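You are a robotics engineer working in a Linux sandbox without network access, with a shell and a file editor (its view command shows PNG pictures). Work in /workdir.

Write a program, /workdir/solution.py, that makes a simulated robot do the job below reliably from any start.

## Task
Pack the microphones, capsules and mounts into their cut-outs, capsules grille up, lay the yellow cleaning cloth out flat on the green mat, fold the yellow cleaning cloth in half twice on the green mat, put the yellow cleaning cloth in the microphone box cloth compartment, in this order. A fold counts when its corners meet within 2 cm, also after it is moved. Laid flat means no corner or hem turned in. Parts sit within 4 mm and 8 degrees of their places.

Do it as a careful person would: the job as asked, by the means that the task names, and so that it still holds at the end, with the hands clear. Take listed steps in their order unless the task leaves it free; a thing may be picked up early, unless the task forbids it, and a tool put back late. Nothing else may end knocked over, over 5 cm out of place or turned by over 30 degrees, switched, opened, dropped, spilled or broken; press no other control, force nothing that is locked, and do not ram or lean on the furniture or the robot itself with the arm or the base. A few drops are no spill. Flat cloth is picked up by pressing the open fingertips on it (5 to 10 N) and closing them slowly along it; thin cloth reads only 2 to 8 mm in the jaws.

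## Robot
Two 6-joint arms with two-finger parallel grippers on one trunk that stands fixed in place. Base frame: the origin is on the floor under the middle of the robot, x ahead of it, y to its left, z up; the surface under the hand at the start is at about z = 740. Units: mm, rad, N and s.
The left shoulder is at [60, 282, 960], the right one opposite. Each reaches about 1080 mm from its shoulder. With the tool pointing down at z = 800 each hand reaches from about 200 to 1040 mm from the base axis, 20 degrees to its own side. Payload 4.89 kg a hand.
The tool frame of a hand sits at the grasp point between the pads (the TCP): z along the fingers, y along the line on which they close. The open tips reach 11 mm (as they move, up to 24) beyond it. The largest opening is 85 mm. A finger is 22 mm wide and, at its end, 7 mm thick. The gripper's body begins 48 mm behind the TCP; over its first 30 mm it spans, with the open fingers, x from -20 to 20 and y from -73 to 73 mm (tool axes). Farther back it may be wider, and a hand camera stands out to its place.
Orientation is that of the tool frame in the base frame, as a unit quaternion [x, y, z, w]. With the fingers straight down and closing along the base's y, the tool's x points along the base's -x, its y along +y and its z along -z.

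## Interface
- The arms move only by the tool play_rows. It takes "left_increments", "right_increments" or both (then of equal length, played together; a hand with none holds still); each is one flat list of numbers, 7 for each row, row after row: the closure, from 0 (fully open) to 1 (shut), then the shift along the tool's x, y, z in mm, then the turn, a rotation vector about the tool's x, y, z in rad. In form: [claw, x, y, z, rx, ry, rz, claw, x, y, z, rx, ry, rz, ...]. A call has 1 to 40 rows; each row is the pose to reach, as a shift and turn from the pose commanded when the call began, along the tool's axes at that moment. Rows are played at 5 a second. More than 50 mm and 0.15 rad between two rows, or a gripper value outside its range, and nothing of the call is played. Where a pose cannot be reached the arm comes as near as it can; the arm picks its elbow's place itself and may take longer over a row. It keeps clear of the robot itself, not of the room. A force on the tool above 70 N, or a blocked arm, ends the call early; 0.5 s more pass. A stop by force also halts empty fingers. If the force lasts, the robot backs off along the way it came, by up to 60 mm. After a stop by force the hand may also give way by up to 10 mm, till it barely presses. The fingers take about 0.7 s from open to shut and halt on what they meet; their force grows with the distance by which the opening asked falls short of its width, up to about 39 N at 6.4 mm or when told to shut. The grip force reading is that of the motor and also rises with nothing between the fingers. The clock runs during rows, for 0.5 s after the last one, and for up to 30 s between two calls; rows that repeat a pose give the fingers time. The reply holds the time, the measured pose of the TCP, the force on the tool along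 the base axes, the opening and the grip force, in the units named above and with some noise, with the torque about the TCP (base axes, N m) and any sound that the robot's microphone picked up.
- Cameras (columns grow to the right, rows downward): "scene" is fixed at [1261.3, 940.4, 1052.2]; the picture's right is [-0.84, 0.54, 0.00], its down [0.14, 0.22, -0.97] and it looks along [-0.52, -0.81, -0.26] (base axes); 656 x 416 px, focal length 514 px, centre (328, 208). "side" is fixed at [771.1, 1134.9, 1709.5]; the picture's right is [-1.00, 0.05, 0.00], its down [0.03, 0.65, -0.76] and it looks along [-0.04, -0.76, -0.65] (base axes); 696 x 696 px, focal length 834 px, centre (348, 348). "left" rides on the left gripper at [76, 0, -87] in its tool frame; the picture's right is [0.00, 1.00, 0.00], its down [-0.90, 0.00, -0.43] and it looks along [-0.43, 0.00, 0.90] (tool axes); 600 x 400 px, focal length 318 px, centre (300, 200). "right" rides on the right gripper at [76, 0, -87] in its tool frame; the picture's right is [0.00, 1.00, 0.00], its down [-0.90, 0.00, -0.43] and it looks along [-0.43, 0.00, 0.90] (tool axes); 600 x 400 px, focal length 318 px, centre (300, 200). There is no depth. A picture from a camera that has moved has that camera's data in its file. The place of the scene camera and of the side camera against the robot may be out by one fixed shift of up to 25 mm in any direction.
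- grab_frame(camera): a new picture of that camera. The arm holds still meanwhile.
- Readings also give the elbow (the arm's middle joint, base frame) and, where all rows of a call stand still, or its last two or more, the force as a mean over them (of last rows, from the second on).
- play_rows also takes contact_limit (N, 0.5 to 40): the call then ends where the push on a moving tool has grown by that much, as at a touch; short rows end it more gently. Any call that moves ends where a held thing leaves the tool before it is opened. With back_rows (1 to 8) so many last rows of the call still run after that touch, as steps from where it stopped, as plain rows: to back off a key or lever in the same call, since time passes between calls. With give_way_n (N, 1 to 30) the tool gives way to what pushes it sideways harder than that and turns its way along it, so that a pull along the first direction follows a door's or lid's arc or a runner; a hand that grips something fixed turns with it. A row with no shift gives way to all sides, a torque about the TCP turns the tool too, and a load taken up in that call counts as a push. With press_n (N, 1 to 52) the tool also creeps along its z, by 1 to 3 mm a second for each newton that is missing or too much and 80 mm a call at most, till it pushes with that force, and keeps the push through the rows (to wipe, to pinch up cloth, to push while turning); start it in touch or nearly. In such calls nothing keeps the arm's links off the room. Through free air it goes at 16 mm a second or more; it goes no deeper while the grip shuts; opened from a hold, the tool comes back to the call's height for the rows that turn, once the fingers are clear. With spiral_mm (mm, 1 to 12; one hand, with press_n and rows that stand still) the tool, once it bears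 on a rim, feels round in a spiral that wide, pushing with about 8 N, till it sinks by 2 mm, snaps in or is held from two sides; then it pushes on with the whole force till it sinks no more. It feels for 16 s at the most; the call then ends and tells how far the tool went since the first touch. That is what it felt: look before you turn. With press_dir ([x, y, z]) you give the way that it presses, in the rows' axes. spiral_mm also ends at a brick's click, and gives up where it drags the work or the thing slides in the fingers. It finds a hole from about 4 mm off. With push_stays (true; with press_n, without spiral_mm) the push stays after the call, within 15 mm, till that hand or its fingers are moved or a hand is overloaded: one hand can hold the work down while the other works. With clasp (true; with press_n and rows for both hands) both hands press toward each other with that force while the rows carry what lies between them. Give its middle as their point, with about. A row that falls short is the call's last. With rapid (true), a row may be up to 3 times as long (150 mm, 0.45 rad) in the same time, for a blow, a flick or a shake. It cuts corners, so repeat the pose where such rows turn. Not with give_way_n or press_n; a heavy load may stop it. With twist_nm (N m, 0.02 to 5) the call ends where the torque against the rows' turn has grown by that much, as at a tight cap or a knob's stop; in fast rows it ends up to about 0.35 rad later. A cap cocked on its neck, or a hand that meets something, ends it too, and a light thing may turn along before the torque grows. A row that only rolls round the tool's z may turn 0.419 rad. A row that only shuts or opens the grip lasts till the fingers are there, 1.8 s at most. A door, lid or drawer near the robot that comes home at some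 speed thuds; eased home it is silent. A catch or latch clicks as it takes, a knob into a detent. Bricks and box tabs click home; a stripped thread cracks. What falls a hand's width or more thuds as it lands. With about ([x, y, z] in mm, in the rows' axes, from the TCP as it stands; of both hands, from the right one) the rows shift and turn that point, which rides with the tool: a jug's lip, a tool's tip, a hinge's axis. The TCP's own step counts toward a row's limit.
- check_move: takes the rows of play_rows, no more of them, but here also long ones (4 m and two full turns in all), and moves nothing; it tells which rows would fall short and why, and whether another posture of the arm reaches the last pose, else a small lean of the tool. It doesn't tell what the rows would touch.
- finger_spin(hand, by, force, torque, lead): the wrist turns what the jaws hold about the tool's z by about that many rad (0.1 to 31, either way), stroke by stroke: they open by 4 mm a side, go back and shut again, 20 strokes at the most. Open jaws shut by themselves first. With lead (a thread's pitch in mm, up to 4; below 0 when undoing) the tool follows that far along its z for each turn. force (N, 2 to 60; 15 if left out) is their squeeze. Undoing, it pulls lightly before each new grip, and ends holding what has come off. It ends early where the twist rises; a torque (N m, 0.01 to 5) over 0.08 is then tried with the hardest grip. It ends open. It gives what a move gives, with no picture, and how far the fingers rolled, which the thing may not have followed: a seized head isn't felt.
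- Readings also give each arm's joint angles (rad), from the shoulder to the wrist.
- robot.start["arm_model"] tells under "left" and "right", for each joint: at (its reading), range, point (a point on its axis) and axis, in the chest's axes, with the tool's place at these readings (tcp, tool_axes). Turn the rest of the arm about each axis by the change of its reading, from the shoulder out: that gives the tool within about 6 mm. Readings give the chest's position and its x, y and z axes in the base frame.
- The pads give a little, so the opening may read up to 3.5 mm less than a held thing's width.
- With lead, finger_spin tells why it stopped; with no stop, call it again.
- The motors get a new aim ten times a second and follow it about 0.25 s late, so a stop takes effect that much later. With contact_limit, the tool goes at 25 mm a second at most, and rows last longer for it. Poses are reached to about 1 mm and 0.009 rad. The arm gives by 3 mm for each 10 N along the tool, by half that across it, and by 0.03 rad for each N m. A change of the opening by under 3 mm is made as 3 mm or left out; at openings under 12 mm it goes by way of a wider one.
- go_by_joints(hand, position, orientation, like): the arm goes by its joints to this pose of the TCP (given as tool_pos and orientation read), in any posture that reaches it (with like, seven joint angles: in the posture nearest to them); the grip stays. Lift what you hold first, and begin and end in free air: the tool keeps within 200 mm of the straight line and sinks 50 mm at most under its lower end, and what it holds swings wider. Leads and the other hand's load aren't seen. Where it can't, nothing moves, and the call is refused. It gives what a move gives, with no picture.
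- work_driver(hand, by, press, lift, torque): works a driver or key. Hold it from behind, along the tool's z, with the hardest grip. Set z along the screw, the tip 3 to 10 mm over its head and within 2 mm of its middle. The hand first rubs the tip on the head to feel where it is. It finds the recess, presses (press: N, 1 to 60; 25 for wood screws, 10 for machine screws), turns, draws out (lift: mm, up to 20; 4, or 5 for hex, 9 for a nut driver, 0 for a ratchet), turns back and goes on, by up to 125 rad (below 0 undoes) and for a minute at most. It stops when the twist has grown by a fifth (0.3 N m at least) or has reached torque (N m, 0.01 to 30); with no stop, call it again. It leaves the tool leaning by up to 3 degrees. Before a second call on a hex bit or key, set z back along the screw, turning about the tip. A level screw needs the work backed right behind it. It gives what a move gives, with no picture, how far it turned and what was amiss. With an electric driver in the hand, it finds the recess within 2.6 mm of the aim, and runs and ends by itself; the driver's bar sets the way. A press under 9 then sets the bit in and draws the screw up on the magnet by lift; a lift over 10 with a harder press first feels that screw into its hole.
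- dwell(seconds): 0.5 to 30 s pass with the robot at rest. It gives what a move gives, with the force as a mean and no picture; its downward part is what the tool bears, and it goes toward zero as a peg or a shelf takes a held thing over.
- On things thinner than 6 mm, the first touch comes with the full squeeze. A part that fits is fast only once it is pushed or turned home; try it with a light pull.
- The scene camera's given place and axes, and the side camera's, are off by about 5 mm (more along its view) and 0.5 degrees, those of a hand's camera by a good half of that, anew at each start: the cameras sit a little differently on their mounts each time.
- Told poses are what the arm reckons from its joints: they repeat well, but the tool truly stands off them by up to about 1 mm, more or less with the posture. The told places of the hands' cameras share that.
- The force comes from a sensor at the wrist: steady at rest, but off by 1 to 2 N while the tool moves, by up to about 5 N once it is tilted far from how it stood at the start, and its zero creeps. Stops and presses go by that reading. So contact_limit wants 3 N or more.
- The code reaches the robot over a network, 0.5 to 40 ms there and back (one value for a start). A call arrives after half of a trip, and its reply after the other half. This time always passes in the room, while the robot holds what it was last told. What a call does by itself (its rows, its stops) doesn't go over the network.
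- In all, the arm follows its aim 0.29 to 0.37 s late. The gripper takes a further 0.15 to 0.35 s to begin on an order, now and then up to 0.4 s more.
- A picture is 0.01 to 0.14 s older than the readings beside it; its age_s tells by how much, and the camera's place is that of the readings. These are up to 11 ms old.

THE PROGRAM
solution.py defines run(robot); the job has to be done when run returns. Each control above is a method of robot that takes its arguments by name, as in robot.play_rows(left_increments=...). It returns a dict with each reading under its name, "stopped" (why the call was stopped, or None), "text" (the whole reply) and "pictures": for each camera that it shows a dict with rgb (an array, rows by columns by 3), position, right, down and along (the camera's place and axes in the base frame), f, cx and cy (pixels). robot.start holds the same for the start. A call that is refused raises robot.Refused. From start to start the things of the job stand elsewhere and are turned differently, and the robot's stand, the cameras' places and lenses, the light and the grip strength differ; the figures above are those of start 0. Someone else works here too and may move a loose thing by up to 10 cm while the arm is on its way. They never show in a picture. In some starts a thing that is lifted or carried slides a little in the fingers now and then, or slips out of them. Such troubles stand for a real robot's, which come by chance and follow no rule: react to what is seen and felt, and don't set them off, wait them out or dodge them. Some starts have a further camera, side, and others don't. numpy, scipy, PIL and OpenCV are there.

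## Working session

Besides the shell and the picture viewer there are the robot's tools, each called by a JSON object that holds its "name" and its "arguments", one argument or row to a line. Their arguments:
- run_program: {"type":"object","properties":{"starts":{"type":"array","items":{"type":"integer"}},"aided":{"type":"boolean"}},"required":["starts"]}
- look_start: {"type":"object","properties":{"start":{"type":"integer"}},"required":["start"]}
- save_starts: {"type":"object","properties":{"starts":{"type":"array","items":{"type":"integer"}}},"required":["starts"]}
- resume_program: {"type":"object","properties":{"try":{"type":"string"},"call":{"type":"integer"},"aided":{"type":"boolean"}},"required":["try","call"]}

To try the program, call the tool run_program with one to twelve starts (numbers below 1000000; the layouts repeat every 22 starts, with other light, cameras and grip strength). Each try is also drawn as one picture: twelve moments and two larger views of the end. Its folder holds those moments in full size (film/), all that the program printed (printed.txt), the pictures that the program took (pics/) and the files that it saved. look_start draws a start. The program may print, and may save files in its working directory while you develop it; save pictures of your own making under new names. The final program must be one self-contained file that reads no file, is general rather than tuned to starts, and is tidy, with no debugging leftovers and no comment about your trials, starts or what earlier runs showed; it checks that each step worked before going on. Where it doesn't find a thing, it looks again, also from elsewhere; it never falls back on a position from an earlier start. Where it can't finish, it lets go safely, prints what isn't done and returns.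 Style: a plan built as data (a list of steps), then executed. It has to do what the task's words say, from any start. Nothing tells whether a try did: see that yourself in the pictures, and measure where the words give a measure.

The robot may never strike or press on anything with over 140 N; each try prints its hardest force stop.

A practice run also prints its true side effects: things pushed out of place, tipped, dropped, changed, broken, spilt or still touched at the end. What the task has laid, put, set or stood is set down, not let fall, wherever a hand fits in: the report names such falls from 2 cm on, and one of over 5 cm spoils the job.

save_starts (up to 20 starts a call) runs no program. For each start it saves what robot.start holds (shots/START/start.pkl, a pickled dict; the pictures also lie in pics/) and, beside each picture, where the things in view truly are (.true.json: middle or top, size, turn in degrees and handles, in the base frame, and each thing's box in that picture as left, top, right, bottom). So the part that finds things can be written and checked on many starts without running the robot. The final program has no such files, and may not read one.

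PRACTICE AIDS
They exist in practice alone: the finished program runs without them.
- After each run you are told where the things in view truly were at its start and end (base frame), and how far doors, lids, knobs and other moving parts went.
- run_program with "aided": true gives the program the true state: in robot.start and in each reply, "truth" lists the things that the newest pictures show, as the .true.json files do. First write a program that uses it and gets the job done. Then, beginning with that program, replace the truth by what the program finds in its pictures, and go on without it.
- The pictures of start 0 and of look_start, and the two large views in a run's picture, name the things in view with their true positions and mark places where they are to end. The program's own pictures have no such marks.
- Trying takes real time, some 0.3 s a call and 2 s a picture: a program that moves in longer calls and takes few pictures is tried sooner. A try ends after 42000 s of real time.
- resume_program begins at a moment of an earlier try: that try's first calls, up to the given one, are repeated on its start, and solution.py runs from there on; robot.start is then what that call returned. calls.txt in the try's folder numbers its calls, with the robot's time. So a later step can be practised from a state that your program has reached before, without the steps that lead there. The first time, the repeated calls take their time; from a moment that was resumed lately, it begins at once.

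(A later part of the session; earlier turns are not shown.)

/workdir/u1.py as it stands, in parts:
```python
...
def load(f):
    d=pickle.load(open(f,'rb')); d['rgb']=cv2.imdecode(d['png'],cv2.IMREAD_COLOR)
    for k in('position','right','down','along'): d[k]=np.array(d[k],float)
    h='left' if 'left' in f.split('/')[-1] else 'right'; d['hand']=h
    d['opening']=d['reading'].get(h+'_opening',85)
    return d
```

```bash
cd /workdir; cat x4.py | head -120
```

```text
EDGE=-217.
def peek(f,name,cam='scene'):
    f.rig.picture(cam); c,o,z=truth(f.scene); log('PEEK',name,f.rig.robot.n,c.round().tolist(),'sp',np.linalg.norm(c[:,None]-c,axis=2).max().round(),[within(f.scene.mat,a.tip).round().tolist() for a in f.arms.values()],[f.rig.read(h,'opening') for h in HANDS])
def attitude(angle,side,lean,tilt):
    return tilted(tool_down(angle+side*np.pi/2,side*lean),heading(angle),tilt)
def plan2(f,courses):
    """courses: hand -> [(point, angle, tilt, opening)]"""
    opts=[]
    for h,c in courses.items():
        arm=f.arms[h]; own=[]
        for side,lean in itertools.product((1,-1),np.arange(-.6,.71,.1)):
            poses=[(p,attitude(a,side,lean,t),o) for p,a,t,o in c]; rolls=np.array([arm.posture(*p[:2])[1] for p in poses])
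            if all(arm.reaches(*p[:2],3) for p in poses) and abs(np.diff(rolls)).max()<2: own.append((lean**2+.01*abs(rolls).max(),poses,side,round(lean,1)))
        opts.append(own)
    for ch in sorted(itertools.product(*opts),key=lambda ch:ch[0][0]+ch[1][0]):
        poses={h:o[1] for h,o in zip(courses,ch)}
        if f.rig.gap(poses)>4: log('PLAN',[o[2:] for o in ch]); return poses
def to_edge(f,c,over,l,layers,h):
    sc,rig=f.scene,f.rig
    for _ in range(2):
        q=within(sc.mat,c); 
        spots={'left':c[3]+unit(c[2]-c[3])*62+unit(c[0]-c[3])*20,'right':c[0]+unit(c[1]-c[0])*62+unit(c[3]-c[0])*20}
        shift={'left':EDGE-over-q[3,0],'right':EDGE-over-q[0,0]}
        if max(map(abs,shift.values()))<4: break
        P=plan2(f,{k:[(at(s,TABLE+z)+f.mat_axis()*shift[k]*u,sc.mat[2],0.,40.) for z,u in((70,0),(10,0),(10,1))] for k,s in spots.items()})
        rig.move(**{k:[(at(f.arms[k].tip,max(f.arms[k].tip[2],TABLE+90)),),p[0]]+[f.low(k,at(p[1][0],TABLE+layers*2+z),p[1][1],40.) for z in(12,3)] for k,p in P.items()})
        rig.play({k:[(f.arms[k].tip+f.mat_axis()*shift[k]*u,f.arms[k].axes,40.) for u in [0]*4+list(np.linspace(0,1,9))+[1,1]] for k in P},press_n=5)
        rig.move(step=15,**{k:[(f.arms[k].tip+UP*10,),(f.arms[k].tip+UP*70,)] for k in P})
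        c=look(f,l,150,h,2.5); log('QUAD',within(sc.mat,c)[:,:2].round().tolist())
    return c
T0=.85
def edge_course(f,y):
    return [(f.scene.on_mat(EDGE+x,y,z),f.scene.mat[2],-T0,o) for x,z,o in((-25,70,60.),(-25,-8,60.),(16,-8,60.),(-3,4,0.))]
def edge_grip(f,P):
    """P: poses, the first four from edge_course"""
    ways={}
    for h,p in P.items():
        ax=p[3][1]; y=ax[:,1]*np.sign(ax[2,1]); toe=p[3][0]-f.mat_axis()*11*abs(ax[:,0]@f.mat_axis())
        pose=lambda dx,dz,o:(toe+f.mat_axis()*dx+UP*dz+y*o/2+ax[:,2]*(56.7-np.sqrt(57**2-(o/2-6)**2)),ax,o)
        ways[h]=[(at(f.arms[h].tip,max(f.arms[h].tip[2],TABLE+110)),),pose(-40,60,60.),pose(-40,-32,60.)],[pose(0,-32,60.)],[pose(0,0,40.)]+[pose(0,0,o) for o in(30,20,13,8)]
    must(f.rig.move(**{h:w[0] for h,w in ways.items()})); must(f.rig.move(step=12,hold=1,**{h:w[1] for h,w in ways.items()}))
    peek(f,'below','left')
    must(f.rig.move(step=8,**{h:w[2] for h,w in ways.items()})); f.shut(HANDS); peek(f,'gripped','side')
def flip(f,c):
    sc=f.scene; q=within(sc.mat,c); X=f.mat_axis()
    for t1 in(.5,.35,.2):
        courses={}
        for h,n,fa,s in(('left',3,2,-12),('right',0,1,12)):
            g=299-(q[fa,0]-EDGE)-3-4*(h=='right'); xh=q[fa,0]-143; y0,y1=q[n,1]+s,q[fa,1]+s
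            courses[h]=edge_course(f,y0)+[(sc.on_mat(x,y0+(y1-y0)*u,z),sc.mat[2],t,0.) for x,z,t,u in((EDGE+25,45,-.6,.1),(xh-60,100,-.3,.3),(xh,122,0,.5),(xh+60,103,t1*.5,.7),(xh+103,55,t1,.9),(q[fa,0]-g,16,t1,1))]
            log('DEPTH',h,g)
        P=plan2(f,courses)
        if P: break
    edge_grip(f,P)
    assert f.follow({h:p[4:7] for h,p in P.items()},22.); peek(f,'apex','side')
    assert f.follow({h:p[7:-1]+[f.low(h,at(p[-1][0],TABLE+5.5),p[-1][1])] for h,p in P.items()},22.); peek(f,'laid','side'); f.rig.picture('left')
    ways={}
    for h,a in f.arms.items():
        y=a.axes[:,1]*np.sign(a.axes[2,1]); p=a.tip+y*7+UP*1
        ways[h]=[(p,None,14.),(p-a.axes[:,2]*14+X*8,),(p-a.axes[:,2]*28+X*12,),(p-a.axes[:,2]*28+X*12+UP*60,attitude(sc.mat[2],1,.3*(h=='right'),0))]
    f.rig.move(step=10,**ways)
def iron(f,c):
    sc=f.scene; X=f.mat_axis(); spots={'left':c[2]+unit(c[1]-c[2])*8,'right':c[1]+unit(c[2]-c[1])*12}
    P=plan2(f,{k:[(at(s,TABLE+z)+X*x,sc.mat[2],0.,0.) for x,z in((-40,70),(-40,10),(12,10))] for k,s in spots.items()})
    f.rig.move(**{k:[(at(f.arms[k].tip,max(f.arms[k].tip[2],TABLE+90)),),p[0]] for k,p in P.items()})
    f.rig.move(step=12,**{k:[f.low(k,at(p[i][0],TABLE+z),p[1][1]) for i,z in((1,20),(1,8),(2,8),(2,40))] for k,p in P.items()})
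def stow(f,c):
    sc=f.scene; q=within(sc.mat,c); length=q[1:3,0].mean()-EDGE; ys={'left':q[3,1]-12,'right':q[0,1]+12}; half=(ys['left']-ys['right'])/2
    ways=sorted((wrap(sc.box[2]+k*np.pi/2-sc.mat[2]-np.pi) for k in range(4)),key=lambda t:abs(t-.9)); P=None
    for tw,t1 in itertools.product(ways[:2],(.65,.45,.25)):
        way=heading(sc.mat[2]+np.pi+tw); end=placed(sc.box,[0,COMPARTMENT,FLOOR+14])+way*(length-HALF/2-4)
        D=descent(end,way,length,85); D[0]=D[0]+UP*25; top=sc.on_mat(EDGE+100,np.mean(list(ys.values())),length+25); courses={}
        for h,s in(('left',1),('right',-1)):
            off=lambda t:heading(sc.mat[2]+np.pi/2+t)*s*half
            courses[h]=edge_course(f,ys[h])+[(sc.on_mat(EDGE+20,ys[h],50),sc.mat[2],-.6,0.)]+[(top+(D[0]-top)*u+off(tw*u),sc.mat[2]+tw*u,0.,0.) for u in np.linspace(0,1,5)]+[(p+off(tw),sc.mat[2]+tw,-t1*u,0.) for p,u in zip(D[1:],(.5,1,.8))]
        P=plan2(f,courses)
        if P: log('STOW',np.degrees(tw),t1); break
    edge_grip(f,P)
    assert f.follow({h:p[4:10] for h,p in P.items()},25.); peek(f,'hang')
    assert f.follow({h:p[10:] for h,p in P.items()},25.); peek(f,'laid','side')
    f.rig.move(step=8,**{h:[(None,None,14.),(a.tip-26*a.axes[:,2],),(a.tip-26*a.axes[:,2]+UP*60,)] for h,a in f.arms.items()})
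    f.check_stowed()
def main(robot):
    sc,f=setup(robot,(607,68,-134),(846.3,348.7,-45),[-3.3,.2,2.5,-.25,.2,.26]); sc.cloth=sc.on_mat(-30,-120)
    c=to_edge(f,look(f,300,150,360.,2.5),19,300,2,360.); flip(f,c); sc.cloth=sc.on_mat(-20,-120); c=look(f); iron(f,c); c=look(f)
    c=to_edge(f,c,28,150,4,300.); stow(f,c)
```

```bash
cd /workdir; python3 u4.py 039 | cut -c1-1500
```

```text
2200 0 
  LAY@224 [43:0.33] DRAW [44:1.01/2.4.2.6] S1:28 [45:1.01/4.14.5.8] S1:84 P11l:(2.0,22.4,0) [46:1.00/7.1.9.9] S1:94 [47:1.03/4.6.0.16] S1:87 [48:0.94/15.7.0.5] S1:1 P11r:(2.0,20.2,9) [49:0.92/14.4.15.7] S1:91 [50:1.01/4.18.0.7] S-1:-7 [51:0.97/20.20.5.3] S1:90 [52:0.99/3.5.29.5] S1:83 [53:1.00/5.7.6.12] S1:83 [54:1.04/13.3.6.5] S1:-4 [55:1.04/13.4.2.5] S1:90 P11l:(2.0,22.4,0) [56:1.04/6.5.5.4] <fold1 p57 sp298 top9> MEASURED [ 3.2 -1.3 3.6 1.2] [1.2, 0.6, 6.0, 3.5] SLIDE [65.1 -1.2] 0.2 <fold1 p58 sp292 top9> SLIDE [ 4.3 11.4] -2.7 <fold1 p59 sp291 top9> SLIDE [0.2 6.1] -1.4 EDGE [(2.4, 16.2), (2.0, 22.2)] <fold2 p62 sp5 top12> MEASURED [0.7 2.1 0.8 1. ] [2.5, 1.6, 3.0, 2.6] SLIDE [157.7 5.7] -0.2 <fold2 p63 sp6 top9> SLIDE [ 0.8 -0.3] 0.1 STOW -5 180 -0.5 EDGE [(6.4, 11.8), (2.8, 21.6)] STOWED [152.1 143.3] -16.8 0.96 <stowed p67 sp18 top30> END 936
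2201 1 
  LAY@257 [43:0.32] DRAW [44:0.45] S1:-14 [45:0.41] S-1:-40 [46:0.81] S1:77 [47:0.97/6.1.21.6] S1:91 MEET -10 8 MEET -20 8 [48:0.94/15.10.22.7] S1:92 [49:0.93/5.2.10.20] S1:80 [50:1.01/14.4.7.4] S1:-1 LOST the left hand fell short [1.9, 0.8] MEET -84 131 [55:0.05] FAIL lay the cloth o 
  LAY@593 [56:0.04] FAIL lay the cloth o 
  LAY@597 [57:0.04] FAIL lay the cloth o 
  LAY@601 [58:0.04] FAIL lay the cloth o 
  LAY@605 [59:0.04] FAIL lay the cloth o 
  LAY@608 [60:0.04] FAIL lay the cloth o 
  LAY@612 [61:0.04] FAIL lay the cloth o 
  LAY@615 [62:0.04] FAIL lay the cloth o 
  LAY@619 [63:0.04] FAIL lay the cloth o 
  LAY@622 [64:0.04] FAIL lay the cloth o 
  LAY@626 [65:0.04] FAIL lay the cloth o 
  LAY@630 [66:0.04] FAIL lay the cloth o 
  LAY@633 [67:0.04] FAIL lay the cloth o 
  LAY@637 [68:0.04] FAIL lay the cloth o END 666
2202 2 
  LAY@270 [43:0.30] DRAW [44:0.44] S-1:-39 [45:0.68] S1:2 [46:1.03/7.2.3.6] <fold1 p47 sp299 top9> MEASURED [ 2.6 -1. 2.4 0.6] [2.6, -0.0, 6.3, 0.8] SLIDE [69.6 -1.3] 0.2 <fold1 p48 sp299 top8> SLIDE [ 6. -20.6] 4.9 <fold1 p49 sp299 top9> SLIDE [ 4.2 -21.8] 5.5 <fold1 p50 sp299 top9> SLIDE [ 3.8 -21.9] 5.5 <fold1 p51 sp299 top9> SLIDE [ 4.1 -21.4] 5.4 <fold1 p52 sp299 top9> FAIL fold it in half 
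  LAY@512 [53:0.52] S1:5 [54:0.58] S-1:-1 [55:0.73] S1:-4 [56:0.82] S1:90 [57:0.82] S1:90 [58:0.80] S1:90 [59:1.03/5.2.6.6] <fold1 p60 sp294 top10> MEASURED [3.8 0.7 1. 1.1] [3.5, 1.0, 5.6, 1.1] SLIDE [68. -0.7] 0.4 <fold1 p61 sp298 top10> SLIDE [ 6.3 -16.8] 3.8 <fold1 p62 sp298 top10> SLIDE [ 4.7 -17.9] 4.3 <fold1 p63 sp298 top10> SLIDE [ 4.8 -18.1] 4.4 <fold1 p64 sp298 top10> SLIDE [ 4.7 -18.3] 4.5 <fold1 p65 sp298 top10> FAIL fold it in half 
  LAY@866 [66:0.53] S1:3 LOST stopped in row 12 (left hand): the held thing left the tool; the comma MEET -8 39 END 902
2204 4 lost it FAIL pack microphone FAIL pack microphone FAIL pack microphone FAIL pack microphone FAIL pack microphone FAIL pack microphone FAIL pack microphone FAIL pack microphone FAIL pack microphone FAIL pack microphone FAIL pack microphone FAIL pack microphone FAIL pack microphone FAIL pack microphone END 1151
2205 5 lost it FAIL pack microphone FAIL pack microphone FAIL pack microphone FAIL pack microphone FAIL pack microphone FAIL pack microphone FAIL pack microphone FAIL pack microphone FAIL pack microphone FAIL pack microphone FAIL pack microphone FAIL pack microphone FAIL pack microphone FAIL pack microphone END 1476
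2207 7 
  LAY@270 [43:0.29] DRAW [44:0.48] S1:-28 [45:0.42] S-1:49 P11l:(0.0,13.8,12) P21l:(2.1,22.7,12) [46:0.91/2.5.2.7] S1:86 [47:0.96/7.0.8.1] S1:89 [48:1.01/2.0.4.8] <fold1 p49 sp298 top9> MEASURED [ 1.8 -0.6 2.3 1.7] [2.8, 2.1, 0.3, 5.4] SLIDE [69.1 -0.1] 0.1 <fold1 p50 sp296 top7> SLIDE [ 1.5 -2.5] 0.5 EDGE [(2.1, 18.2), (2.1, 13.9)] <fold2 p53 sp9 top19> MEASURED [ 2. -0.3 -2.6 2.2] [1.5, 3.6, 4.9, 1.1] SLIDE [162. -2.9] 0.8 <fold2 p54 sp7 top8> SLIDE [ 0.5 -0.8] 0.2 STOW -4 0 -0.5 EDGE [(3.9, 23.1), (2.8, 16.4)] STOWED [150.2 147.5] -20.6 0.96 <stowed p58 sp9 top21> END 662
2210 10 lost it lost it FAIL pack capsule 2  FAIL pack capsule 2  FAIL pack capsule 2  FAIL pack capsule 2  FAIL pack capsule 2  FAIL pack capsule 2  FAIL pack capsule 2  FAIL pack capsule 2  FAIL pack capsule 2  FAIL pack capsule 2  FAIL pack capsule 2  FAIL pack capsule 2  FAIL pack capsule 2  FAIL pack capsule 2  END 639
2212 12 
  LAY@242 [44:0.24] DRAW [45:0.38] S1:-12 [46:0.88/1.0.11.4] S1:87 [47:0.98/6.0.1.5] S1:83 [48:0.99/9.8.15.5] S1:84 [49:0.99/6.8.5.12] S1:87 [50:1.01/9.2.12.4] S1:93 [51:1.02/1.4.0.12] S1:85 [52:1.03/9.0.8.3] S1:-3 [53:1.02/11.3.11.5] S1:90 [54:0.99/8.7.0.9] S1:-4 [55:1.00/6.19.0.7] S-1:2 P11r:(2.3,6.8,12) [56:0.98/22.18.0.7] S1:91 [57:0.98/9.24.9.2] S-1:-7 [58:0.92/1.7.4.5] S1:85 [59:0.91/6.0.3.3] S1:91 [60:1.03/5.2.1.5] FAIL fold the cloth  
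  LAY@880 [61:1.03/5.2.0.4] FAIL fold the cloth  
  LAY@883 [62:1.03/5.2.0.5] FAIL fold the cloth  
  LAY@887 [63:1.03/5.2.1.4] FAIL fold the cloth  
  LAY@891 [64:1.03/5.1.1.4] FAIL fold the cloth  
  LAY@895 [65:1.03/5.1.1.5] FAIL fold the cloth  
  LAY@898 [66:1.03/5.2.1.4] FAIL fold the cloth  
  LAY@902 END 902
2214 14 
  LAY@217 [43:0.20] DRAW LOST stopped in row 13 (left hand): the held thing left the tool; the comma [44:0.26] DRAW P11l:(1.2,29.3,2) LOST stopped in row 17 (left hand): the held thing left the tool; the comma [45:0.24] DRAW [46:0.34] DRAW [47:0.33] S1:-27 [48:0.82] S1:72 [49:0.79] S1:104 [50:0.80] S1:86 [51:1.02/8.0.9.4] <fold1 p52 sp292 top14> MEASURED [ 2.7 -0. -1.1 -0.9] [10.4, 1.7, 4.4, 4.6] SLIDE [69.7 1. ] -0.9 <fold1 p53 sp290 top14> SLIDE [14.9 8.9] -2.3 <fold1 p54 sp292 top13> SLIDE [14.8 9.2] -2.3 <fold1 p55 sp293 top13> SLIDE [14.7 9.1] -2.4 <fold1 p56 sp293 top13> SLIDE [14.9 9.2] -2.3 <fold1 p57 sp293 top13> FAIL fold it in half 
  LAY@635 [58:0.52] S1:-1 MEET -11 16 LOST the arms would meet [1.2, 2.4] [59:0.28] S1:-104 [60:0.57] S-1:6 [61:0.69] S1:-11 [62:0.73] S1:93 MEET -8 21 MEET -33 13 [63:0.70] S1:93 [64:0.78] S1:87 [65:0.91/4.2.2.8] S1:82 END 928
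2218 18 
  LAY@251 [44:0.29] DRAW [45:0.39] S1:-4 [46:0.62] S-1:17 [47:0.85] S1:90 [48:0.91/4.1.3.13] S1:89 [49:0.92/14.3.19.8] S1:89 [50:0.93/7.4.0.2] S1:87 [51:1.03/5.3.6.5] <fold1 p52 sp299 top15> MEASURED [-1.5 -2.6 7.3 2.7] [3.8, 12.6, 4.4, 12.6] FAIL fold the cloth  
  LAY@570 [53:0.53] S1:95 [54:0.54] S-1:-2 [55:0.93/0.16.8.7] S1:88 [56:0.94/6.0.7.7] S1:76 [57:0.36] S1:-95 LOST the left hand fell short [1.9, 1.5] MEET -73 109 [62:0.08] FAIL lay the cloth o 
  LAY@778 [63:0.07] FAIL lay the cloth o 
  LAY@782 [64:0.07] FAIL lay the cloth o 
  LAY@786 [65:0.07] FAIL lay the cloth o 
  LAY@790 [66:0.07] FAIL lay the cloth o 
  LAY@793 [67:0.07] FAIL lay the cloth o 
  LAY@797 [68:0.07] FAIL lay the cloth o 
  LAY@801 [69:0.07] FAIL lay the cloth o 
  LAY@804 [70:0.07] FAIL lay the cloth o 
  LAY@808 [71:0.07] FAIL lay the cloth o 
  LAY@812 [72:0.07] FAIL lay the cloth o 
  LAY@815 [73:0.07] FAIL lay the cloth o 
  LAY@819 [74:0.07] FAIL lay the cloth o END 850
2219 19 
  LAY@240 [43:0.27] DRAW [44:0.39] S1:-30 [45:0.47] S-1:-60 [46:0.90/4.9.0.6] S1:99 [47:0.97/9.8.1.8] S1:-1 [48:0.94/1.22.1.8] S1:-4 [49:0.98/9.14.2.5] S1:79 [50:0.90/8.5.9.3] S1:92 P11l:(1.9,27.3,8) [51:0.99/3.7.2.7] S1:92 [52:1.00/7.4.2.19] S1:82 [53:1.02/14.2.2.3] S1:-3 [54:1.02/17.5.6.3] S1:92 [55:1.03/2.0.7.5] <fold1 p56 sp296 top17> MEASURED [3.8 0. 2.6 1.1] [1.5, 0.7, 3.1, 5.2] SLIDE [68.5 1.9] 0.0 <fold1 p57 sp298 top17> SLIDE [0.5 0.9] -0.0 EDGE [(1.9, 25.2), (2.4, 17.0)] <fold2 p60 sp10 top13> MEASURED [ 1.3 1.2 -0.5 0.4] [2.3, 1.8, 3.8, 2.2] SLIDE [155.9 -1.3] 1.3 <fold2 p61 sp10 top12> SLIDE [0.5 0.3] 0.1 STOW 92 180 0.5 EDGE [(10.8, 33.4), (2.7, 32.9)] STOWED [148.9 149.7] -19.3 0.98 <stowed p65 sp20 top26> END 882
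2220 20 
  LAY@252 [48:0.27] DRAW P11l:(1.6,14.8,21) LOST stopped in row 10 (left hand): the held thing left the tool; the comma [49:0.27] DRAW [50:0.60] S-1:19 [51:0.86/32.6.0.23] S1:85 [52:0.97/1.31.5.8] S-1:-8 [53:0.87/19.16.1.7] S1:95 [54:0.93/6.14.22.13] S1:83 [55:0.97/5.9.31.24] S1:91 [56:1.00/15.2.10.11] S1:-1 [57:1.02/12.1.6.8] S1:91 [58:1.03/8.19.4.6] S-1:-5 [59:0.97/9.20.3.0] S1:81 P11l:(1.6,28.4,0) [60:0.97/6.5.23.6] S1:95 [61:1.02/5.8.10.15] S1:86 [62:1.01/10.5.9.7] S1:-3 [63:1.01/11.0.6.7] S1:90 [64:1.01/4.15.5.8] S1:82 [65:1.01/6.2.6.8] <fold1 p66 sp298 top12> MEASURED [-2.4 -2.5 6.3 2.1] [2.7, -0.4, 3.4, 4.9] SLIDE [70.1 3.2] -0.8 <fold1 p67 sp296 top13> SLIDE [26.5 23.8] -5.6 <fold1 p68 sp295 top14> SLIDE [17.6 20.5] -5.1 <fold1 p69 sp295 top14> SLIDE [ 8.5 26.5] -6.8 <fold1 p70 sp296 top14> SLIDE [ 6.4 27.5] -7.0 <fold1 p71 sp295 top14> FAIL fold it in half 
  LAY@1043 END 1043
```

```bash
cd /workdir; for s in 2201 2218; do echo "=== $s"; grep -n -B12 -A14 "^LOST the left" runs/039_start$s/log.txt | cut -c1-330; done; grep -n -B6 -A6 "^MEET" runs/039_start2201/log.txt | head -40 | cut -c1-250
```

```text
=== 2201
358-  #245 pic p050 left [[836, 547, 741], [635, 347, 754], [831, 135, 741], [1027, 342, 741]] 0.96 754.0
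359-STAGE {'name': 'look', 'pic': 50, 't': 547.4, 'true': [[-147.0, 134.0, 1.0], [-147.0, -150.0, 14.0], [141.0, -161.0, 1.0], [133.0, 124.0, 1.0]], 'open': 0.96, 'top': 14.0, 'spread': 412.0, 'spread3': 412.0, 'area': 1.012, 'quad': [[-160.0, -158.0], [143.0, -168.0], [137.0, 129.0], [-148.0, 136.0]], 'gaps': [14.4, 4.7, 7.7, 4
360-SPREAD 1 -1 [([136.0, 127.0], 0.03, 45), ([143.0, -168.0], 0.44, 0)]
361-  #246 t=553.1 n=21 l [1004.1, 329.8, 767.6] F[0.0, -0.6, 0.3] o31.9 g0.0 r [828.1, 167.2, 767.7] F[0.9, 0.1, -0.2] o31.9 g0.1
362-  #247 t=556.1 n=11 l [996.8, 321.4, 766.7] F[1.6, 1.6, 9.3] o7.2 g0.0 r [830.8, 179.7, 767.0] F[1.4, -1.4, 7.3] o7.2 g1.3
363-  #248 t=557.6 n=1 l [996.3, 321.1, 766.7] F[-0.6, -0.4, 9.5] o1.9 g16.7 r [830.5, 179.0, 767.0] F[1.5, -0.7, 9.0] o1.5 g16.0
364-  #249 t=558.9 n=3 l [996.2, 320.2, 775.5] F[0.1, -0.7, -0.8] o1.9 g17.0 r [830.3, 178.9, 774.4] F[0.9, 0.1, -0.7] o1.1 g15.3
365-PINCH 0 1 {'left': (1.9, 17.0, 11), 'right': (1.1, 15.3, 17)}
366-  #250 t=562.5 n=14 l [814.2, 444.4, 1097.8] F[-0.2, -0.7, -0.6] o1.9 g17.1 r [654.2, 325.3, 1094.0] F[1.1, 0.3, -1.5] o0.8 g14.7
367-  #251 t=565.7 n=15 l [844.8, 475.2, 1097.1] F[-2.2, -2.0, -0.4] o1.9 g17.4 stopped in row 13 (left hand): the force on the tool changed by as much as was asked; the commanded pose now lies on the row's line, as far along as t
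368-WIDTH 228 [1.9, 0.8]
369-  #252 t=567.7 n=30 l [728.7, 584.8, 1097.2] F[-0.6, -1.5, -0.3] o1.9 g17.6 r [554.9, 420.4, 1100.0] F[1.8, 0.4, -2.2] o0.8 g14.4
370:LOST the left hand fell short [1.9, 0.8]
371-  #253 t=569.2 n=1 r [555.0, 420.2, 1100.0] F[1.5, 0.4, -2.1] o30.0 g0.0
372-  #254 t=570.1 n=1 r [555.1, 420.3, 1100.0] F[1.1, 0.6, -2.2] o30.0 g0.0
373-  #255 t=571.0 n=19 r [546.0, 411.4, 1099.8] F[1.0, 0.4, -2.0] o30.0 g0.0
374-MEET -84 131
375-  #256 t=572.5 n=1 l [729.1, 585.1, 1097.8] F[-0.4, -1.5, -0.4] o30.0 g0.1
376-  #257 t=573.4 n=2 l [728.8, 584.9, 1121.1] F[-0.9, -1.0, -0.1] o30.0 g0.2
377-  #258 t=579.4 n=22 l [749.1, 276.8, 1185.6] F[0.0, 0.2, -0.5] o85.1 g0.1 r [400.6, -377.6, 1065.5] F[0.9, 1.0, -0.5] o85.1 g0.0
378-  #259 pic p051 left [[861, 645, 7], [667, 591, 7], [713, 528, 12], [716, 566, 7]] 0.23 45.0
379-  #260 t=582.2 n=10 l [837.1, 535.8, 1250.6] F[0.1, -0.6, -0.7] o85.1 g0.1
380-  #261 pic p052 left [[861, 645, 7], [667, 591, 7], [713, 528, 12], [716, 566, 7]] 0.23 45.0
381-  #262 t=585.5 n=12 l [817.3, 268.5, 1270.4] F[-0.2, 0.3, -0.7] o85.1 g0.0
382-  #263 pic p053 left [[861, 645, 7], [667, 591, 7], [713, 528, 12], [716, 566, 7]] 0.23 45.0
383-  #264 t=588.0 n=8 l [611.6, 298.5, 1290.3] F[0.0, -1.1, -0.4] o85.1 g0.1
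384-  #265 pic p054 left [[861, 645, 7], [667, 591, 7], [713, 528, 12], [716, 566, 7]] 0.23 45.0
=== 2218
430-  #297 pic p057 left [[816, 229, 744], [833, 202, 741], [866, 202, 749], [693, 316, 772]] 0.35 772.0
431-STAGE {'name': 'look', 'pic': 57, 't': 719.7, 'true': [[65.0, -106.0, 4.0], [96.0, -113.0, 1.0], [120.0, -90.0, 9.0], [-83.0, -131.0, 32.0]], 'open': 0.35, 'top': 32.0, 'spread': 207.0, 'spread3': 208.0, 'area': 0.364, 'quad': [[-182.0, -121.0], [120.0, -273.0], [132.0, -113.0], [79.0, -85.0]], 'gaps': [47.4, 26.4, -3.6, -28
432-SPREAD 1 -95 [([-131.0, -110.0], 0.0, 45), ([121.0, -89.0], 0.42, -45)]
433-  #298 t=731.5 n=22 l [682.8, 325.4, 767.1] F[0.1, 0.8, 2.1] o31.4 g0.5 r [837.5, 205.9, 769.3] F[-2.7, 0.8, -1.1] o31.8 g0.0
434-  #299 t=734.4 n=11 l [691.6, 318.0, 767.3] F[-2.2, 1.8, 8.6] o6.3 g4.0 r [832.1, 215.8, 768.0] F[-1.0, -1.4, 9.2] o6.7 g0.2
435-  #300 t=735.9 n=1 l [692.1, 317.6, 767.1] F[-0.5, 0.3, 8.7] o1.9 g36.2 r [831.7, 215.9, 767.8] F[-0.1, 1.3, 8.1] o1.9 g31.5
436-  #301 t=737.2 n=3 l [691.4, 317.8, 777.3] F[0.3, 0.0, -0.4] o1.9 g36.0 r [830.8, 216.7, 775.5] F[-1.7, 0.2, -1.6] o1.9 g31.6
437-PINCH 0 1 {'left': (1.9, 36.0, 0), 'right': (1.9, 31.6, 24)}
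438-  #302 t=742.4 n=22 l [785.1, 444.8, 1104.6] F[-0.1, 0.0, -0.9] o1.9 g36.3 r [665.2, 317.9, 1099.1] F[-1.8, -0.6, -1.8] o1.5 g31.4
439-  #303 t=745.8 n=21 l [819.5, 479.1, 1103.3] F[-1.6, -1.0, 0.0] o1.9 g35.9 stopped in row 15 (left hand): the force on the tool changed by as much as was asked; the commanded pose now lies on the row's line, as far along as t
440-WIDTH 210 [1.9, 1.5]
441-  #304 t=747.5 n=31 l [723.4, 569.7, 1105.9] F[0.0, -0.8, -0.1] o1.9 g36.0 r [572.7, 406.2, 1103.5] F[-1.3, 0.4, -1.7] o1.5 g31.0
442:LOST the left hand fell short [1.9, 1.5]
443-  #305 t=749.0 n=1 r [572.7, 406.1, 1103.6] F[-1.2, -0.5, -2.0] o29.6 g0.1
444-  #306 t=749.9 n=1 r [572.7, 406.1, 1103.6] F[-1.6, -0.9, -1.9] o29.6 g0.0
445-  #307 t=750.8 n=19 r [571.8, 404.9, 1103.7] F[-1.7, -0.5, -1.8] o29.6 g0.1
446-MEET -73 109
447-  #308 t=752.3 n=1 l [723.8, 569.6, 1105.9] F[0.2, -0.2, 0.0] o30.0 g0.0
448-  #309 t=753.2 n=2 l [723.6, 569.8, 1117.5] F[-0.1, 0.4, -1.0] o30.0 g0.2
449-  #310 t=755.9 n=22 l [724.3, 554.3, 1120.4] F[0.2, 1.0, 0.2] o33.3 g0.1 r [571.8, 405.0, 1103.7] F[-1.8, -0.6, -1.8] o85.1 g0.1
450-  #311 t=761.0 n=22 r [399.2, -378.0, 1065.1] F[0.2, 0.5, -0.2] o85.1 g0.0
451-  #312 t=764.3 n=10 l [747.4, 277.3, 1185.2] F[-0.4, 1.4, -0.2] o85.1 g0.1
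452-  #313 pic p058 left [[702, 656, 9], [815, 475, 15], [693, 509, 16], [638, 656, 16]] 0.4 40.0
453-  #314 t=767.1 n=10 l [836.7, 537.1, 1249.8] F[-0.6, -0.2, -0.8] o85.1 g0.1
454-  #315 pic p059 left [[702, 656, 9], [815, 475, 15], [693, 509, 16], [638, 656, 16]] 0.4 40.0
455-  #316 t=770.4 n=12 l [817.8, 270.8, 1270.6] F[-0.5, 0.6, -0.5] o85.1 g0.0
456-  #317 pic p060 left [[702, 656, 9], [815, 475, 15], [693, 509, 16], [638, 656, 16]] 0.4 40.0
315-  #213 t=449.9 n=1 l [783.4, 205.7, 766.7] F[-0.8, -0.3, 0.3] o2.3 g3.0 r [649.9, 343.2, 767.8] F[0.8, 0.5, -0.4] o1.1 g1.2
316-  #214 t=451.2 n=1 l [783.4, 205.7, 766.8] F[-0.5, -0.6, -0.2] o8.7 g0.0 r [649.9, 343.2, 767.9] F[0.8, 0.2, -0.8] o8.7 g0.0
317-  #215 t=456.9 n=1 l [783.4, 205.7, 766.9] F[-0.8, -0.5, 0.0] o1.9 g10.0 r [649.8, 343.2, 767.9] F[0.7, 0.0, -0.4] o0.0 g1.9
318-  #216 t=458.2 n=3 l [782.1, 207.2, 775.8] F[-0.6, -0.2, -1.5] o1.9 g10.1 r [650.1, 342.8, 774.6] F[0.5, 0.6, -1.4] o0.0 g1.4
319-PINCH 0 1 {'left': (1.9, 10.1, 0), 'right': (0.0, 1.4, 24)}
320-  #217 t=459.8 n=1 r [650.1, 342.8, 774.6] F[0.7, 0.5, -1.3] o36.1 g0.1
321:MEET -10 8
322-  #218 t=461.3 n=1 l [782.1, 207.1, 775.8] F[-0.8, -0.3, -1.1] o30.0 g0.0 r [650.1, 342.8, 774.6] F[1.0, 0.4, -1.7] o36.1 g0.2
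323-  #219 t=462.4 n=2 l [782.2, 206.5, 853.6] F[-0.9, -0.9, -1.3] o30.0 g0.0 r [650.0, 342.8, 851.4] F[0.5, 0.1, -1.3] o36.1 g0.1
324:MEET -20 8
325-  #220 t=467.3 n=21 l [785.6, 378.6, 1187.7] F[-0.7, -0.5, -0.8] o85.1 g0.1 r [399.3, -376.9, 1064.5] F[1.2, 0.4, 0.0] o85.1 g0.0
326-  #221 pic p048 left [[780, 209, 741], [1005, 339, 751], [824, 560, 746], [634, 341, 741]] 0.9 761.0
327-STAGE {'name': 'look', 'pic': 48, 't': 467.3, 'true': [[53.0, -145.0, 1.0], [120.0, 106.0, 11.0], [-165.0, 134.0, 6.0], [-144.0, -155.0, 1.0]], 'open': 0.9, 'top': 21.0, 'spread': 371.0, 'spread3': 371.0, 'area': 0.945, 'quad': [[-164.0, -157.0],
328-SPREAD 1 92 [([86.0, -160.0], 0.0, 45), ([-157.0, -150.0], 0.0, -45)]
329-  #222 t=473.6 n=22 l [783.0, 200.1, 767.8] F[-0.7, -0.3, -0.1] o31.9 g0.1 r [655.1, 343.1, 769.2] F[0.6, 0.5, -0.7] o31.5 g0.0
330-  #223 t=476.5 n=11 l [775.4, 208.4, 766.9] F[0.4, -2.4, 8.2] o8.4 g4.0 r [666.0, 339.1, 766.9] F[-0.6, 2.0, 8.8] o6.5 g0.4
--
368-WIDTH 228 [1.9, 0.8]
369-  #252 t=567.7 n=30 l [728.7, 584.8, 1097.2] F[-0.6, -1.5, -0.3] o1.9 g17.6 r [554.9, 420.4, 1100.0] F[1.8, 0.4, -2.2] o0.8 g14.4
370-LOST the left hand fell short [1.9, 0.8]
371-  #253 t=569.2 n=1 r [555.0, 420.2, 1100.0] F[1.5, 0.4, -2.1] o30.0 g0.0
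372-  #254 t=570.1 n=1 r [555.1, 420.3, 1100.0] F[1.1, 0.6, -2.2] o30.0 g0.0
373-  #255 t=571.0 n=19 r [546.0, 411.4, 1099.8] F[1.0, 0.4, -2.0] o30.0 g0.0
374:MEET -84 131
375-  #256 t=572.5 n=1 l [729.1, 585.1, 1097.8] F[-0.4, -1.5, -0.4] o30.0 g0.1
376-  #257 t=573.4 n=2 l [728.8, 584.9, 1121.1] F[-0.9, -1.0, -0.1] o30.0 g0.2
377-  #258 t=579.4 n=22 l [749.1, 276.8, 1185.6] F[0.0, 0.2, -0.5] o85.1 g0.1 r [400.6, -377.6, 1065.5] F[0.9, 1.0, -0.5] o85.1 g0.0
378-  #259 pic p051 left [[861, 645, 7], [667, 591, 7], [713, 528, 12], [716, 566, 7]] 0.23 45.0
379-  #260 t=582.2 n=10 l [837.1, 535.8, 1250.6] F[0.1, -0.6, -0.7] o85.1 g0.1
380-  #261 pic p052 left [[861, 645, 7], [667, 591, 7], [713, 528, 12], [716, 566, 7]] 0.23 45.0
```

```bash
cd /workdir; ls runs/039_start2201 | grep -v pkl; grep -n "" runs/039_start2201/calls.txt | sed -n 236,246p | cut -c1-400
```

```text
calls.txt
film
film.png
log.txt
pics
printed.txt
solution.py
236:236 520.5 s play_rows
237:237 521.9 s play_rows
238:238 523.2 s play_rows
239:239 527.7 s play_rows
240:240 531.0 s play_rows
241:241 537.9 s play_rows
242:242 541.0 s play_rows
243:243 542.5 s play_rows
244:244 547.4 s play_rows
245:245 547.5 s grab_frame
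246:246 553.1 s play_rows
```

```bash
cd /workdir; ls runs/039_start2201/film runs/039_start2218/film; cat u1.py; python3 - <<'E'
import pickle,glob
for r,ks in (('2201',(49,50,51,52)),('2218',(56,57,58))):
  for k in ks:
    p=pickle.load(open(glob.glob(f'runs/039_start{r}/p{k:03d}_*.pkl')[0],'rb'))
    d=p['reading']; print(r,k,d['left_joint angles'],d['right_joint angles'],d['left_elbow'],d['right_elbow'])
print(d.keys())
E
```

```text
runs/039_start2201/film:
00_0s.png
01_29s.png
02_64s.png
03_89s.png
04_114s.png
05_146s.png
06_207s.png
07_263s.png
08_332s.png
09_421s.png
10_586s.png
11_667s.png

runs/039_start2218/film:
00_0s.png
01_42s.png
02_66s.png
03_104s.png
04_131s.png
05_185s.png
06_233s.png
07_352s.png
08_447s.png
09_623s.png
10_732s.png
11_850s.png
"""Loads the final-form code as a module F, with picture loader."""
import pickle,cv2,numpy as np,glob,types,sys
F=types.ModuleType('F'); src=''.join(open(f).read() for f in sorted(glob.glob('/workdir/fin/[a-j]_*.py')))
F.log=lambda *a: print(*a) if F.VERB else None; F.VERB=False
exec(compile(src,'fin','exec'),F.__dict__)
np.set_printoptions(precision=1,suppress=True,linewidth=200,legacy='1.25')
def load(f):
    d=pickle.load(open(f,'rb')); d['rgb']=cv2.imdecode(d['png'],cv2.IMREAD_COLOR)
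    for k in('position','right','down','along'): d[k]=np.array(d[k],float)
    h='left' if 'left' in f.split('/')[-1] else 'right'; d['hand']=h
    d['opening']=d['reading'].get(h+'_opening',85)
    return d
2201 49 [-0.072, 0.62, 0.0, 0.63, 1.22, 1.637, -0.866] [-0.283, -0.419, 0.0, 2.101, 1.682, 1.567, -0.286] [307.0, 431.0, 1306.0] [-103.9, -365.1, 1348.0]
2201 50 [-0.065, 0.658, 0.0, 0.562, 1.182, 1.648, -0.846] [-0.29, -0.433, 0.0, 2.117, 1.686, 1.564, -0.288] [319.9, 430.0, 1295.9] [-109.0, -362.0, 1346.0]
2201 51 [0.035, 0.599, 0.0, 0.653, 1.178, 1.635, -0.745] [-0.278, -0.419, 0.0, 2.093, 1.67, 1.569, -0.278] [299.1, 403.9, 1311.0] [-104.1, -365.8, 1347.9]
2201 52 [-0.325, 0.642, 0.0, 0.513, 1.421, 1.552, -0.403] [-0.278, -0.419, 0.0, 2.093, 1.67, 1.571, -0.276] [303.0, 494.9, 1300.0] [-104.1, -365.8, 1347.9]
2218 56 [-0.07, 0.625, 0.0, 0.623, 1.216, 1.642, -0.848] [-0.272, -0.421, 0.0, 2.1, 1.679, 1.573, -0.271] [307.8, 430.0, 1305.2] [-105.2, -367.0, 1348.1]
2218 57 [0.035, 0.593, 0.0, 0.66, 1.178, 1.639, -0.742] [-0.279, -0.428, 0.0, 2.107, 1.681, 1.569, -0.281] [298.1, 405.0, 1312.0] [-106.9, -365.1, 1347.0]
2218 58 [0.037, 0.597, 0.0, 0.658, 1.176, 1.642, -0.749] [-0.279, -0.428, 0.0, 2.101, 1.676, 1.571, -0.279] [297.9, 404.0, 1311.8] [-108.1, -365.1, 1347.1]
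dict_keys(['stopped', 'time', 'left_tool_pos', 'left_orientation', 'left_force', 'left_mean force', 'left_ft_torque', 'left_opening', 'left_grip_force', 'left_joint angles', 'left_elbow', 'right_tool_pos', 'right_orientation', 'right_force', 'right_mean force', 'right_ft_torque', 'right_opening', 'right_grip_force', 'right_joint angles', 'right_elbow', "left joints allow a turn about the tool's z of", 'chest position', 'chest axes'])
```

View /workdir/runs/039_start2201/film.png

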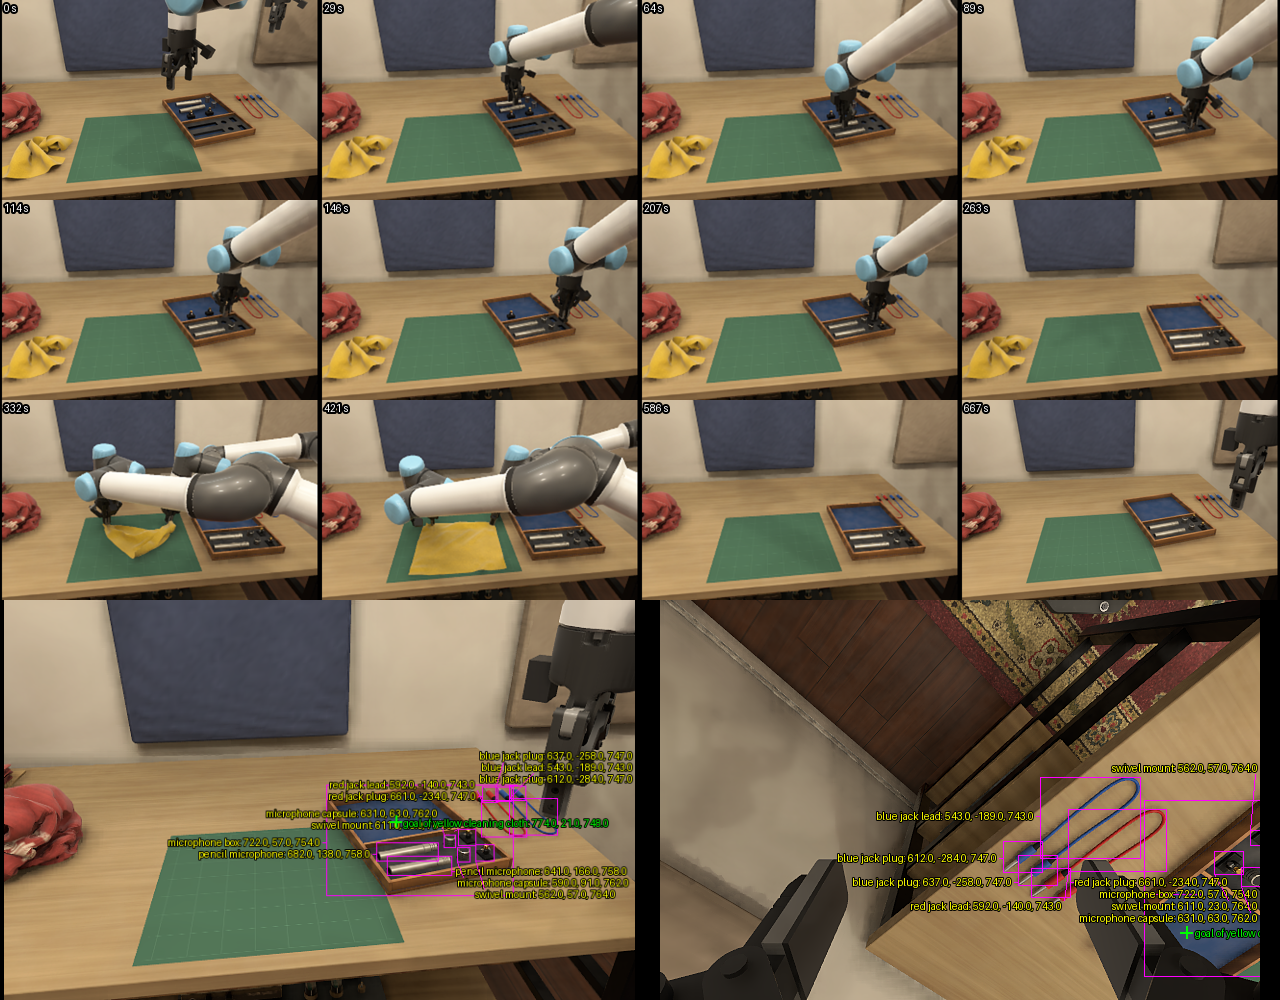

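```bash
cd /workdir; grep -E "^(mat|calib|box miss|edge)" runs/039_start2201/log.txt runs/039_start2218/log.txt runs/039_start2212/log.txt | cut -c1-200; cat xh.py; cat fake6.py | head -90
```

```text
runs/039_start2201/log.txt:calib left [724.1  56.9] 236.35 0.92 [-2.   0.2 -2.6] [0.1, 0.0, 0.06]
runs/039_start2201/log.txt:mat [845.2 348.5   5.5] 0.7619047619047619
runs/039_start2201/log.txt:box miss 116.52958275205117 -10.000185439371831
runs/039_start2201/log.txt:box miss 0.7048723876723991 -0.07180596695313299
runs/039_start2201/log.txt:edge -215.0
runs/039_start2201/log.txt:box miss 116.0422979953903 9.962528254357748
runs/039_start2201/log.txt:box miss 5.105188803563405 1.049946892788392
runs/039_start2218/log.txt:calib left [705.6   7.2] 222.65 0.94 [0.1 1.7 2.3] [-0.26, 0.03, -0.17]
runs/039_start2218/log.txt:mat [844.8 350.    5.5] 0.9523809523809523
runs/039_start2218/log.txt:box miss 93.5473872136728 5.044499212228461
runs/039_start2218/log.txt:box miss 3.5818318246740364 0.19814122309256887
runs/039_start2218/log.txt:edge -215.0
runs/039_start2218/log.txt:box miss 94.915605058832 -4.995481054850257
runs/039_start2218/log.txt:box miss 1.0031014032153394 -0.27305195940763943
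runs/039_start2212/log.txt:calib left [676.5 139.1] 279.98 0.98 [ 3.6 -0.  -1.8] [-0.36, 0.37, -0.11]
runs/039_start2212/log.txt:mat [846.1 349.9   5.5] 0.775
runs/039_start2212/log.txt:box miss 90.23407470047198 -54.972364061088356
runs/039_start2212/log.txt:box miss 0.7265117422338631 -0.3451442292657687
runs/039_start2212/log.txt:edge -214.0
def setup(robot,box,mat,err):
    sc=Scene(robot); sc.errors['left']=np.r_[err[:3],np.radians(err[3:])]; sc.mat=np.r_[mat[:2],np.radians(mat[2])]; sc.box=np.r_[box[:2],np.radians(box[2])]
    return sc,Folder(sc)
def look(f,l=HALF,w=HALF,h=300.,lev=5.):
    q=quadrangle(f.scene.see_cloth(h,lev,np.pi/2*(l>w+50)),f.scene.mat); log('MEASURED',np.array([c.lengths[0] for c in q]),[round(c.gap,1) for c in q]); return [c.point for c in q]
"""Dry run of the final-form program on a painted world."""
from fake2 import *
import time,re
from multiprocessing import Pool
def one(n):
    f=Fake2(int(n)); d=f'/tmp/f{n}'; os.makedirs(d,exist_ok=True); os.chdir(d); os.environ['W']='2.9'
    G={}; exec(compile(open('/workdir/solution.py').read(),'/workdir/solution.py','exec'),G); S,P,F,D=(G[k] for k in('Scene','Packer','Flattener','Folder'))
    def lb(j): j.box=f.box.copy(); j.errors['left']=np.zeros(6)
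    def insp(j,a=0): f.box=j.box; return j.look('left',j.box,340)
    S.locate_box=lb; S.calibrate=lambda j,h:j.errors.setdefault(h,np.zeros(6)); S.inspect=insp; S.track_box=lambda j,p:True; P.pack=lambda j,a,b:None; P.check=lambda j:None; D.check_stowed=lambda j:None
    c=np.array(layout(n)['yellow cleaning cloth'][0]['own_corners'],float); heap=cv2.convexHull(np.float32(dv.within(f.mat,np.r_[c,[c[:3].mean(0)+[60,-10,0]]])[:,:2]))[:,0].astype(float)
    see=S.see_cloth; k=[0]; x0=-110 if n==15 else -170; y0=-184
    def ear(i):
        s=square(x0,y0,294,294); p=s[i]; return np.array([*s[:i],p+.1*(s[i-1]-p),p+.1*(s[(i+1)%4]-p),*s[i+1:]])
    polys=[heap,np.array([(x0+230,-205),(x0+260,-60),(x0+200,190),(x0+60,30)],float),ear(2),ear(0),ear(1),square(x0,y0,294,294),square(max(x0+140,-20)-150,-190,299,149),square(-239,-189,299,149),square(-89,-189,149,149),square(-240,-189,143,149)]
    def see2(j,*a):
        f.poly=polys[min(k[0],9)]; k[0]+=1; return see(j,*a)
    S.see_cloth=see2
    pr=f.play_rows
    def pr2(**kw):
        st=None
        if kw.get('contact_limit')==3: kw['left_increments']=kw['left_increments'][:28]; st='touch'
        return dict(pr(**kw),stopped=st,left_grip_force=20,right_grip_force=20)
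    f.play_rows=pr2; t=time.time()
    G['MOST_FAILURES']=1; G['run'](f); L=open('log.txt').read().split('\n'); out=[]
    for l in L:
        m=re.match(r'(SPREAD \S+ \S+|DRAW|FETCH \w+|POSES.*|STOW .*|edge.*|LOST.*|MEET.*|FAILED.*|Trace.*|  File.*|\w*Error.*|parking.*)',l)
        if m: out.append(m[1].replace('SPREAD ','S').replace('DRAPE True','D'))
    return f'{n} t={f.t:.0f} cpu={time.time()-t:.0f} '+'; '.join(out)[:600]
if __name__=='__main__':
    with Pool(2) as p:
        for r in p.imap(one,[int(a) for a in sys.argv[1:]] or range(22)): print(r,flush=True)
```

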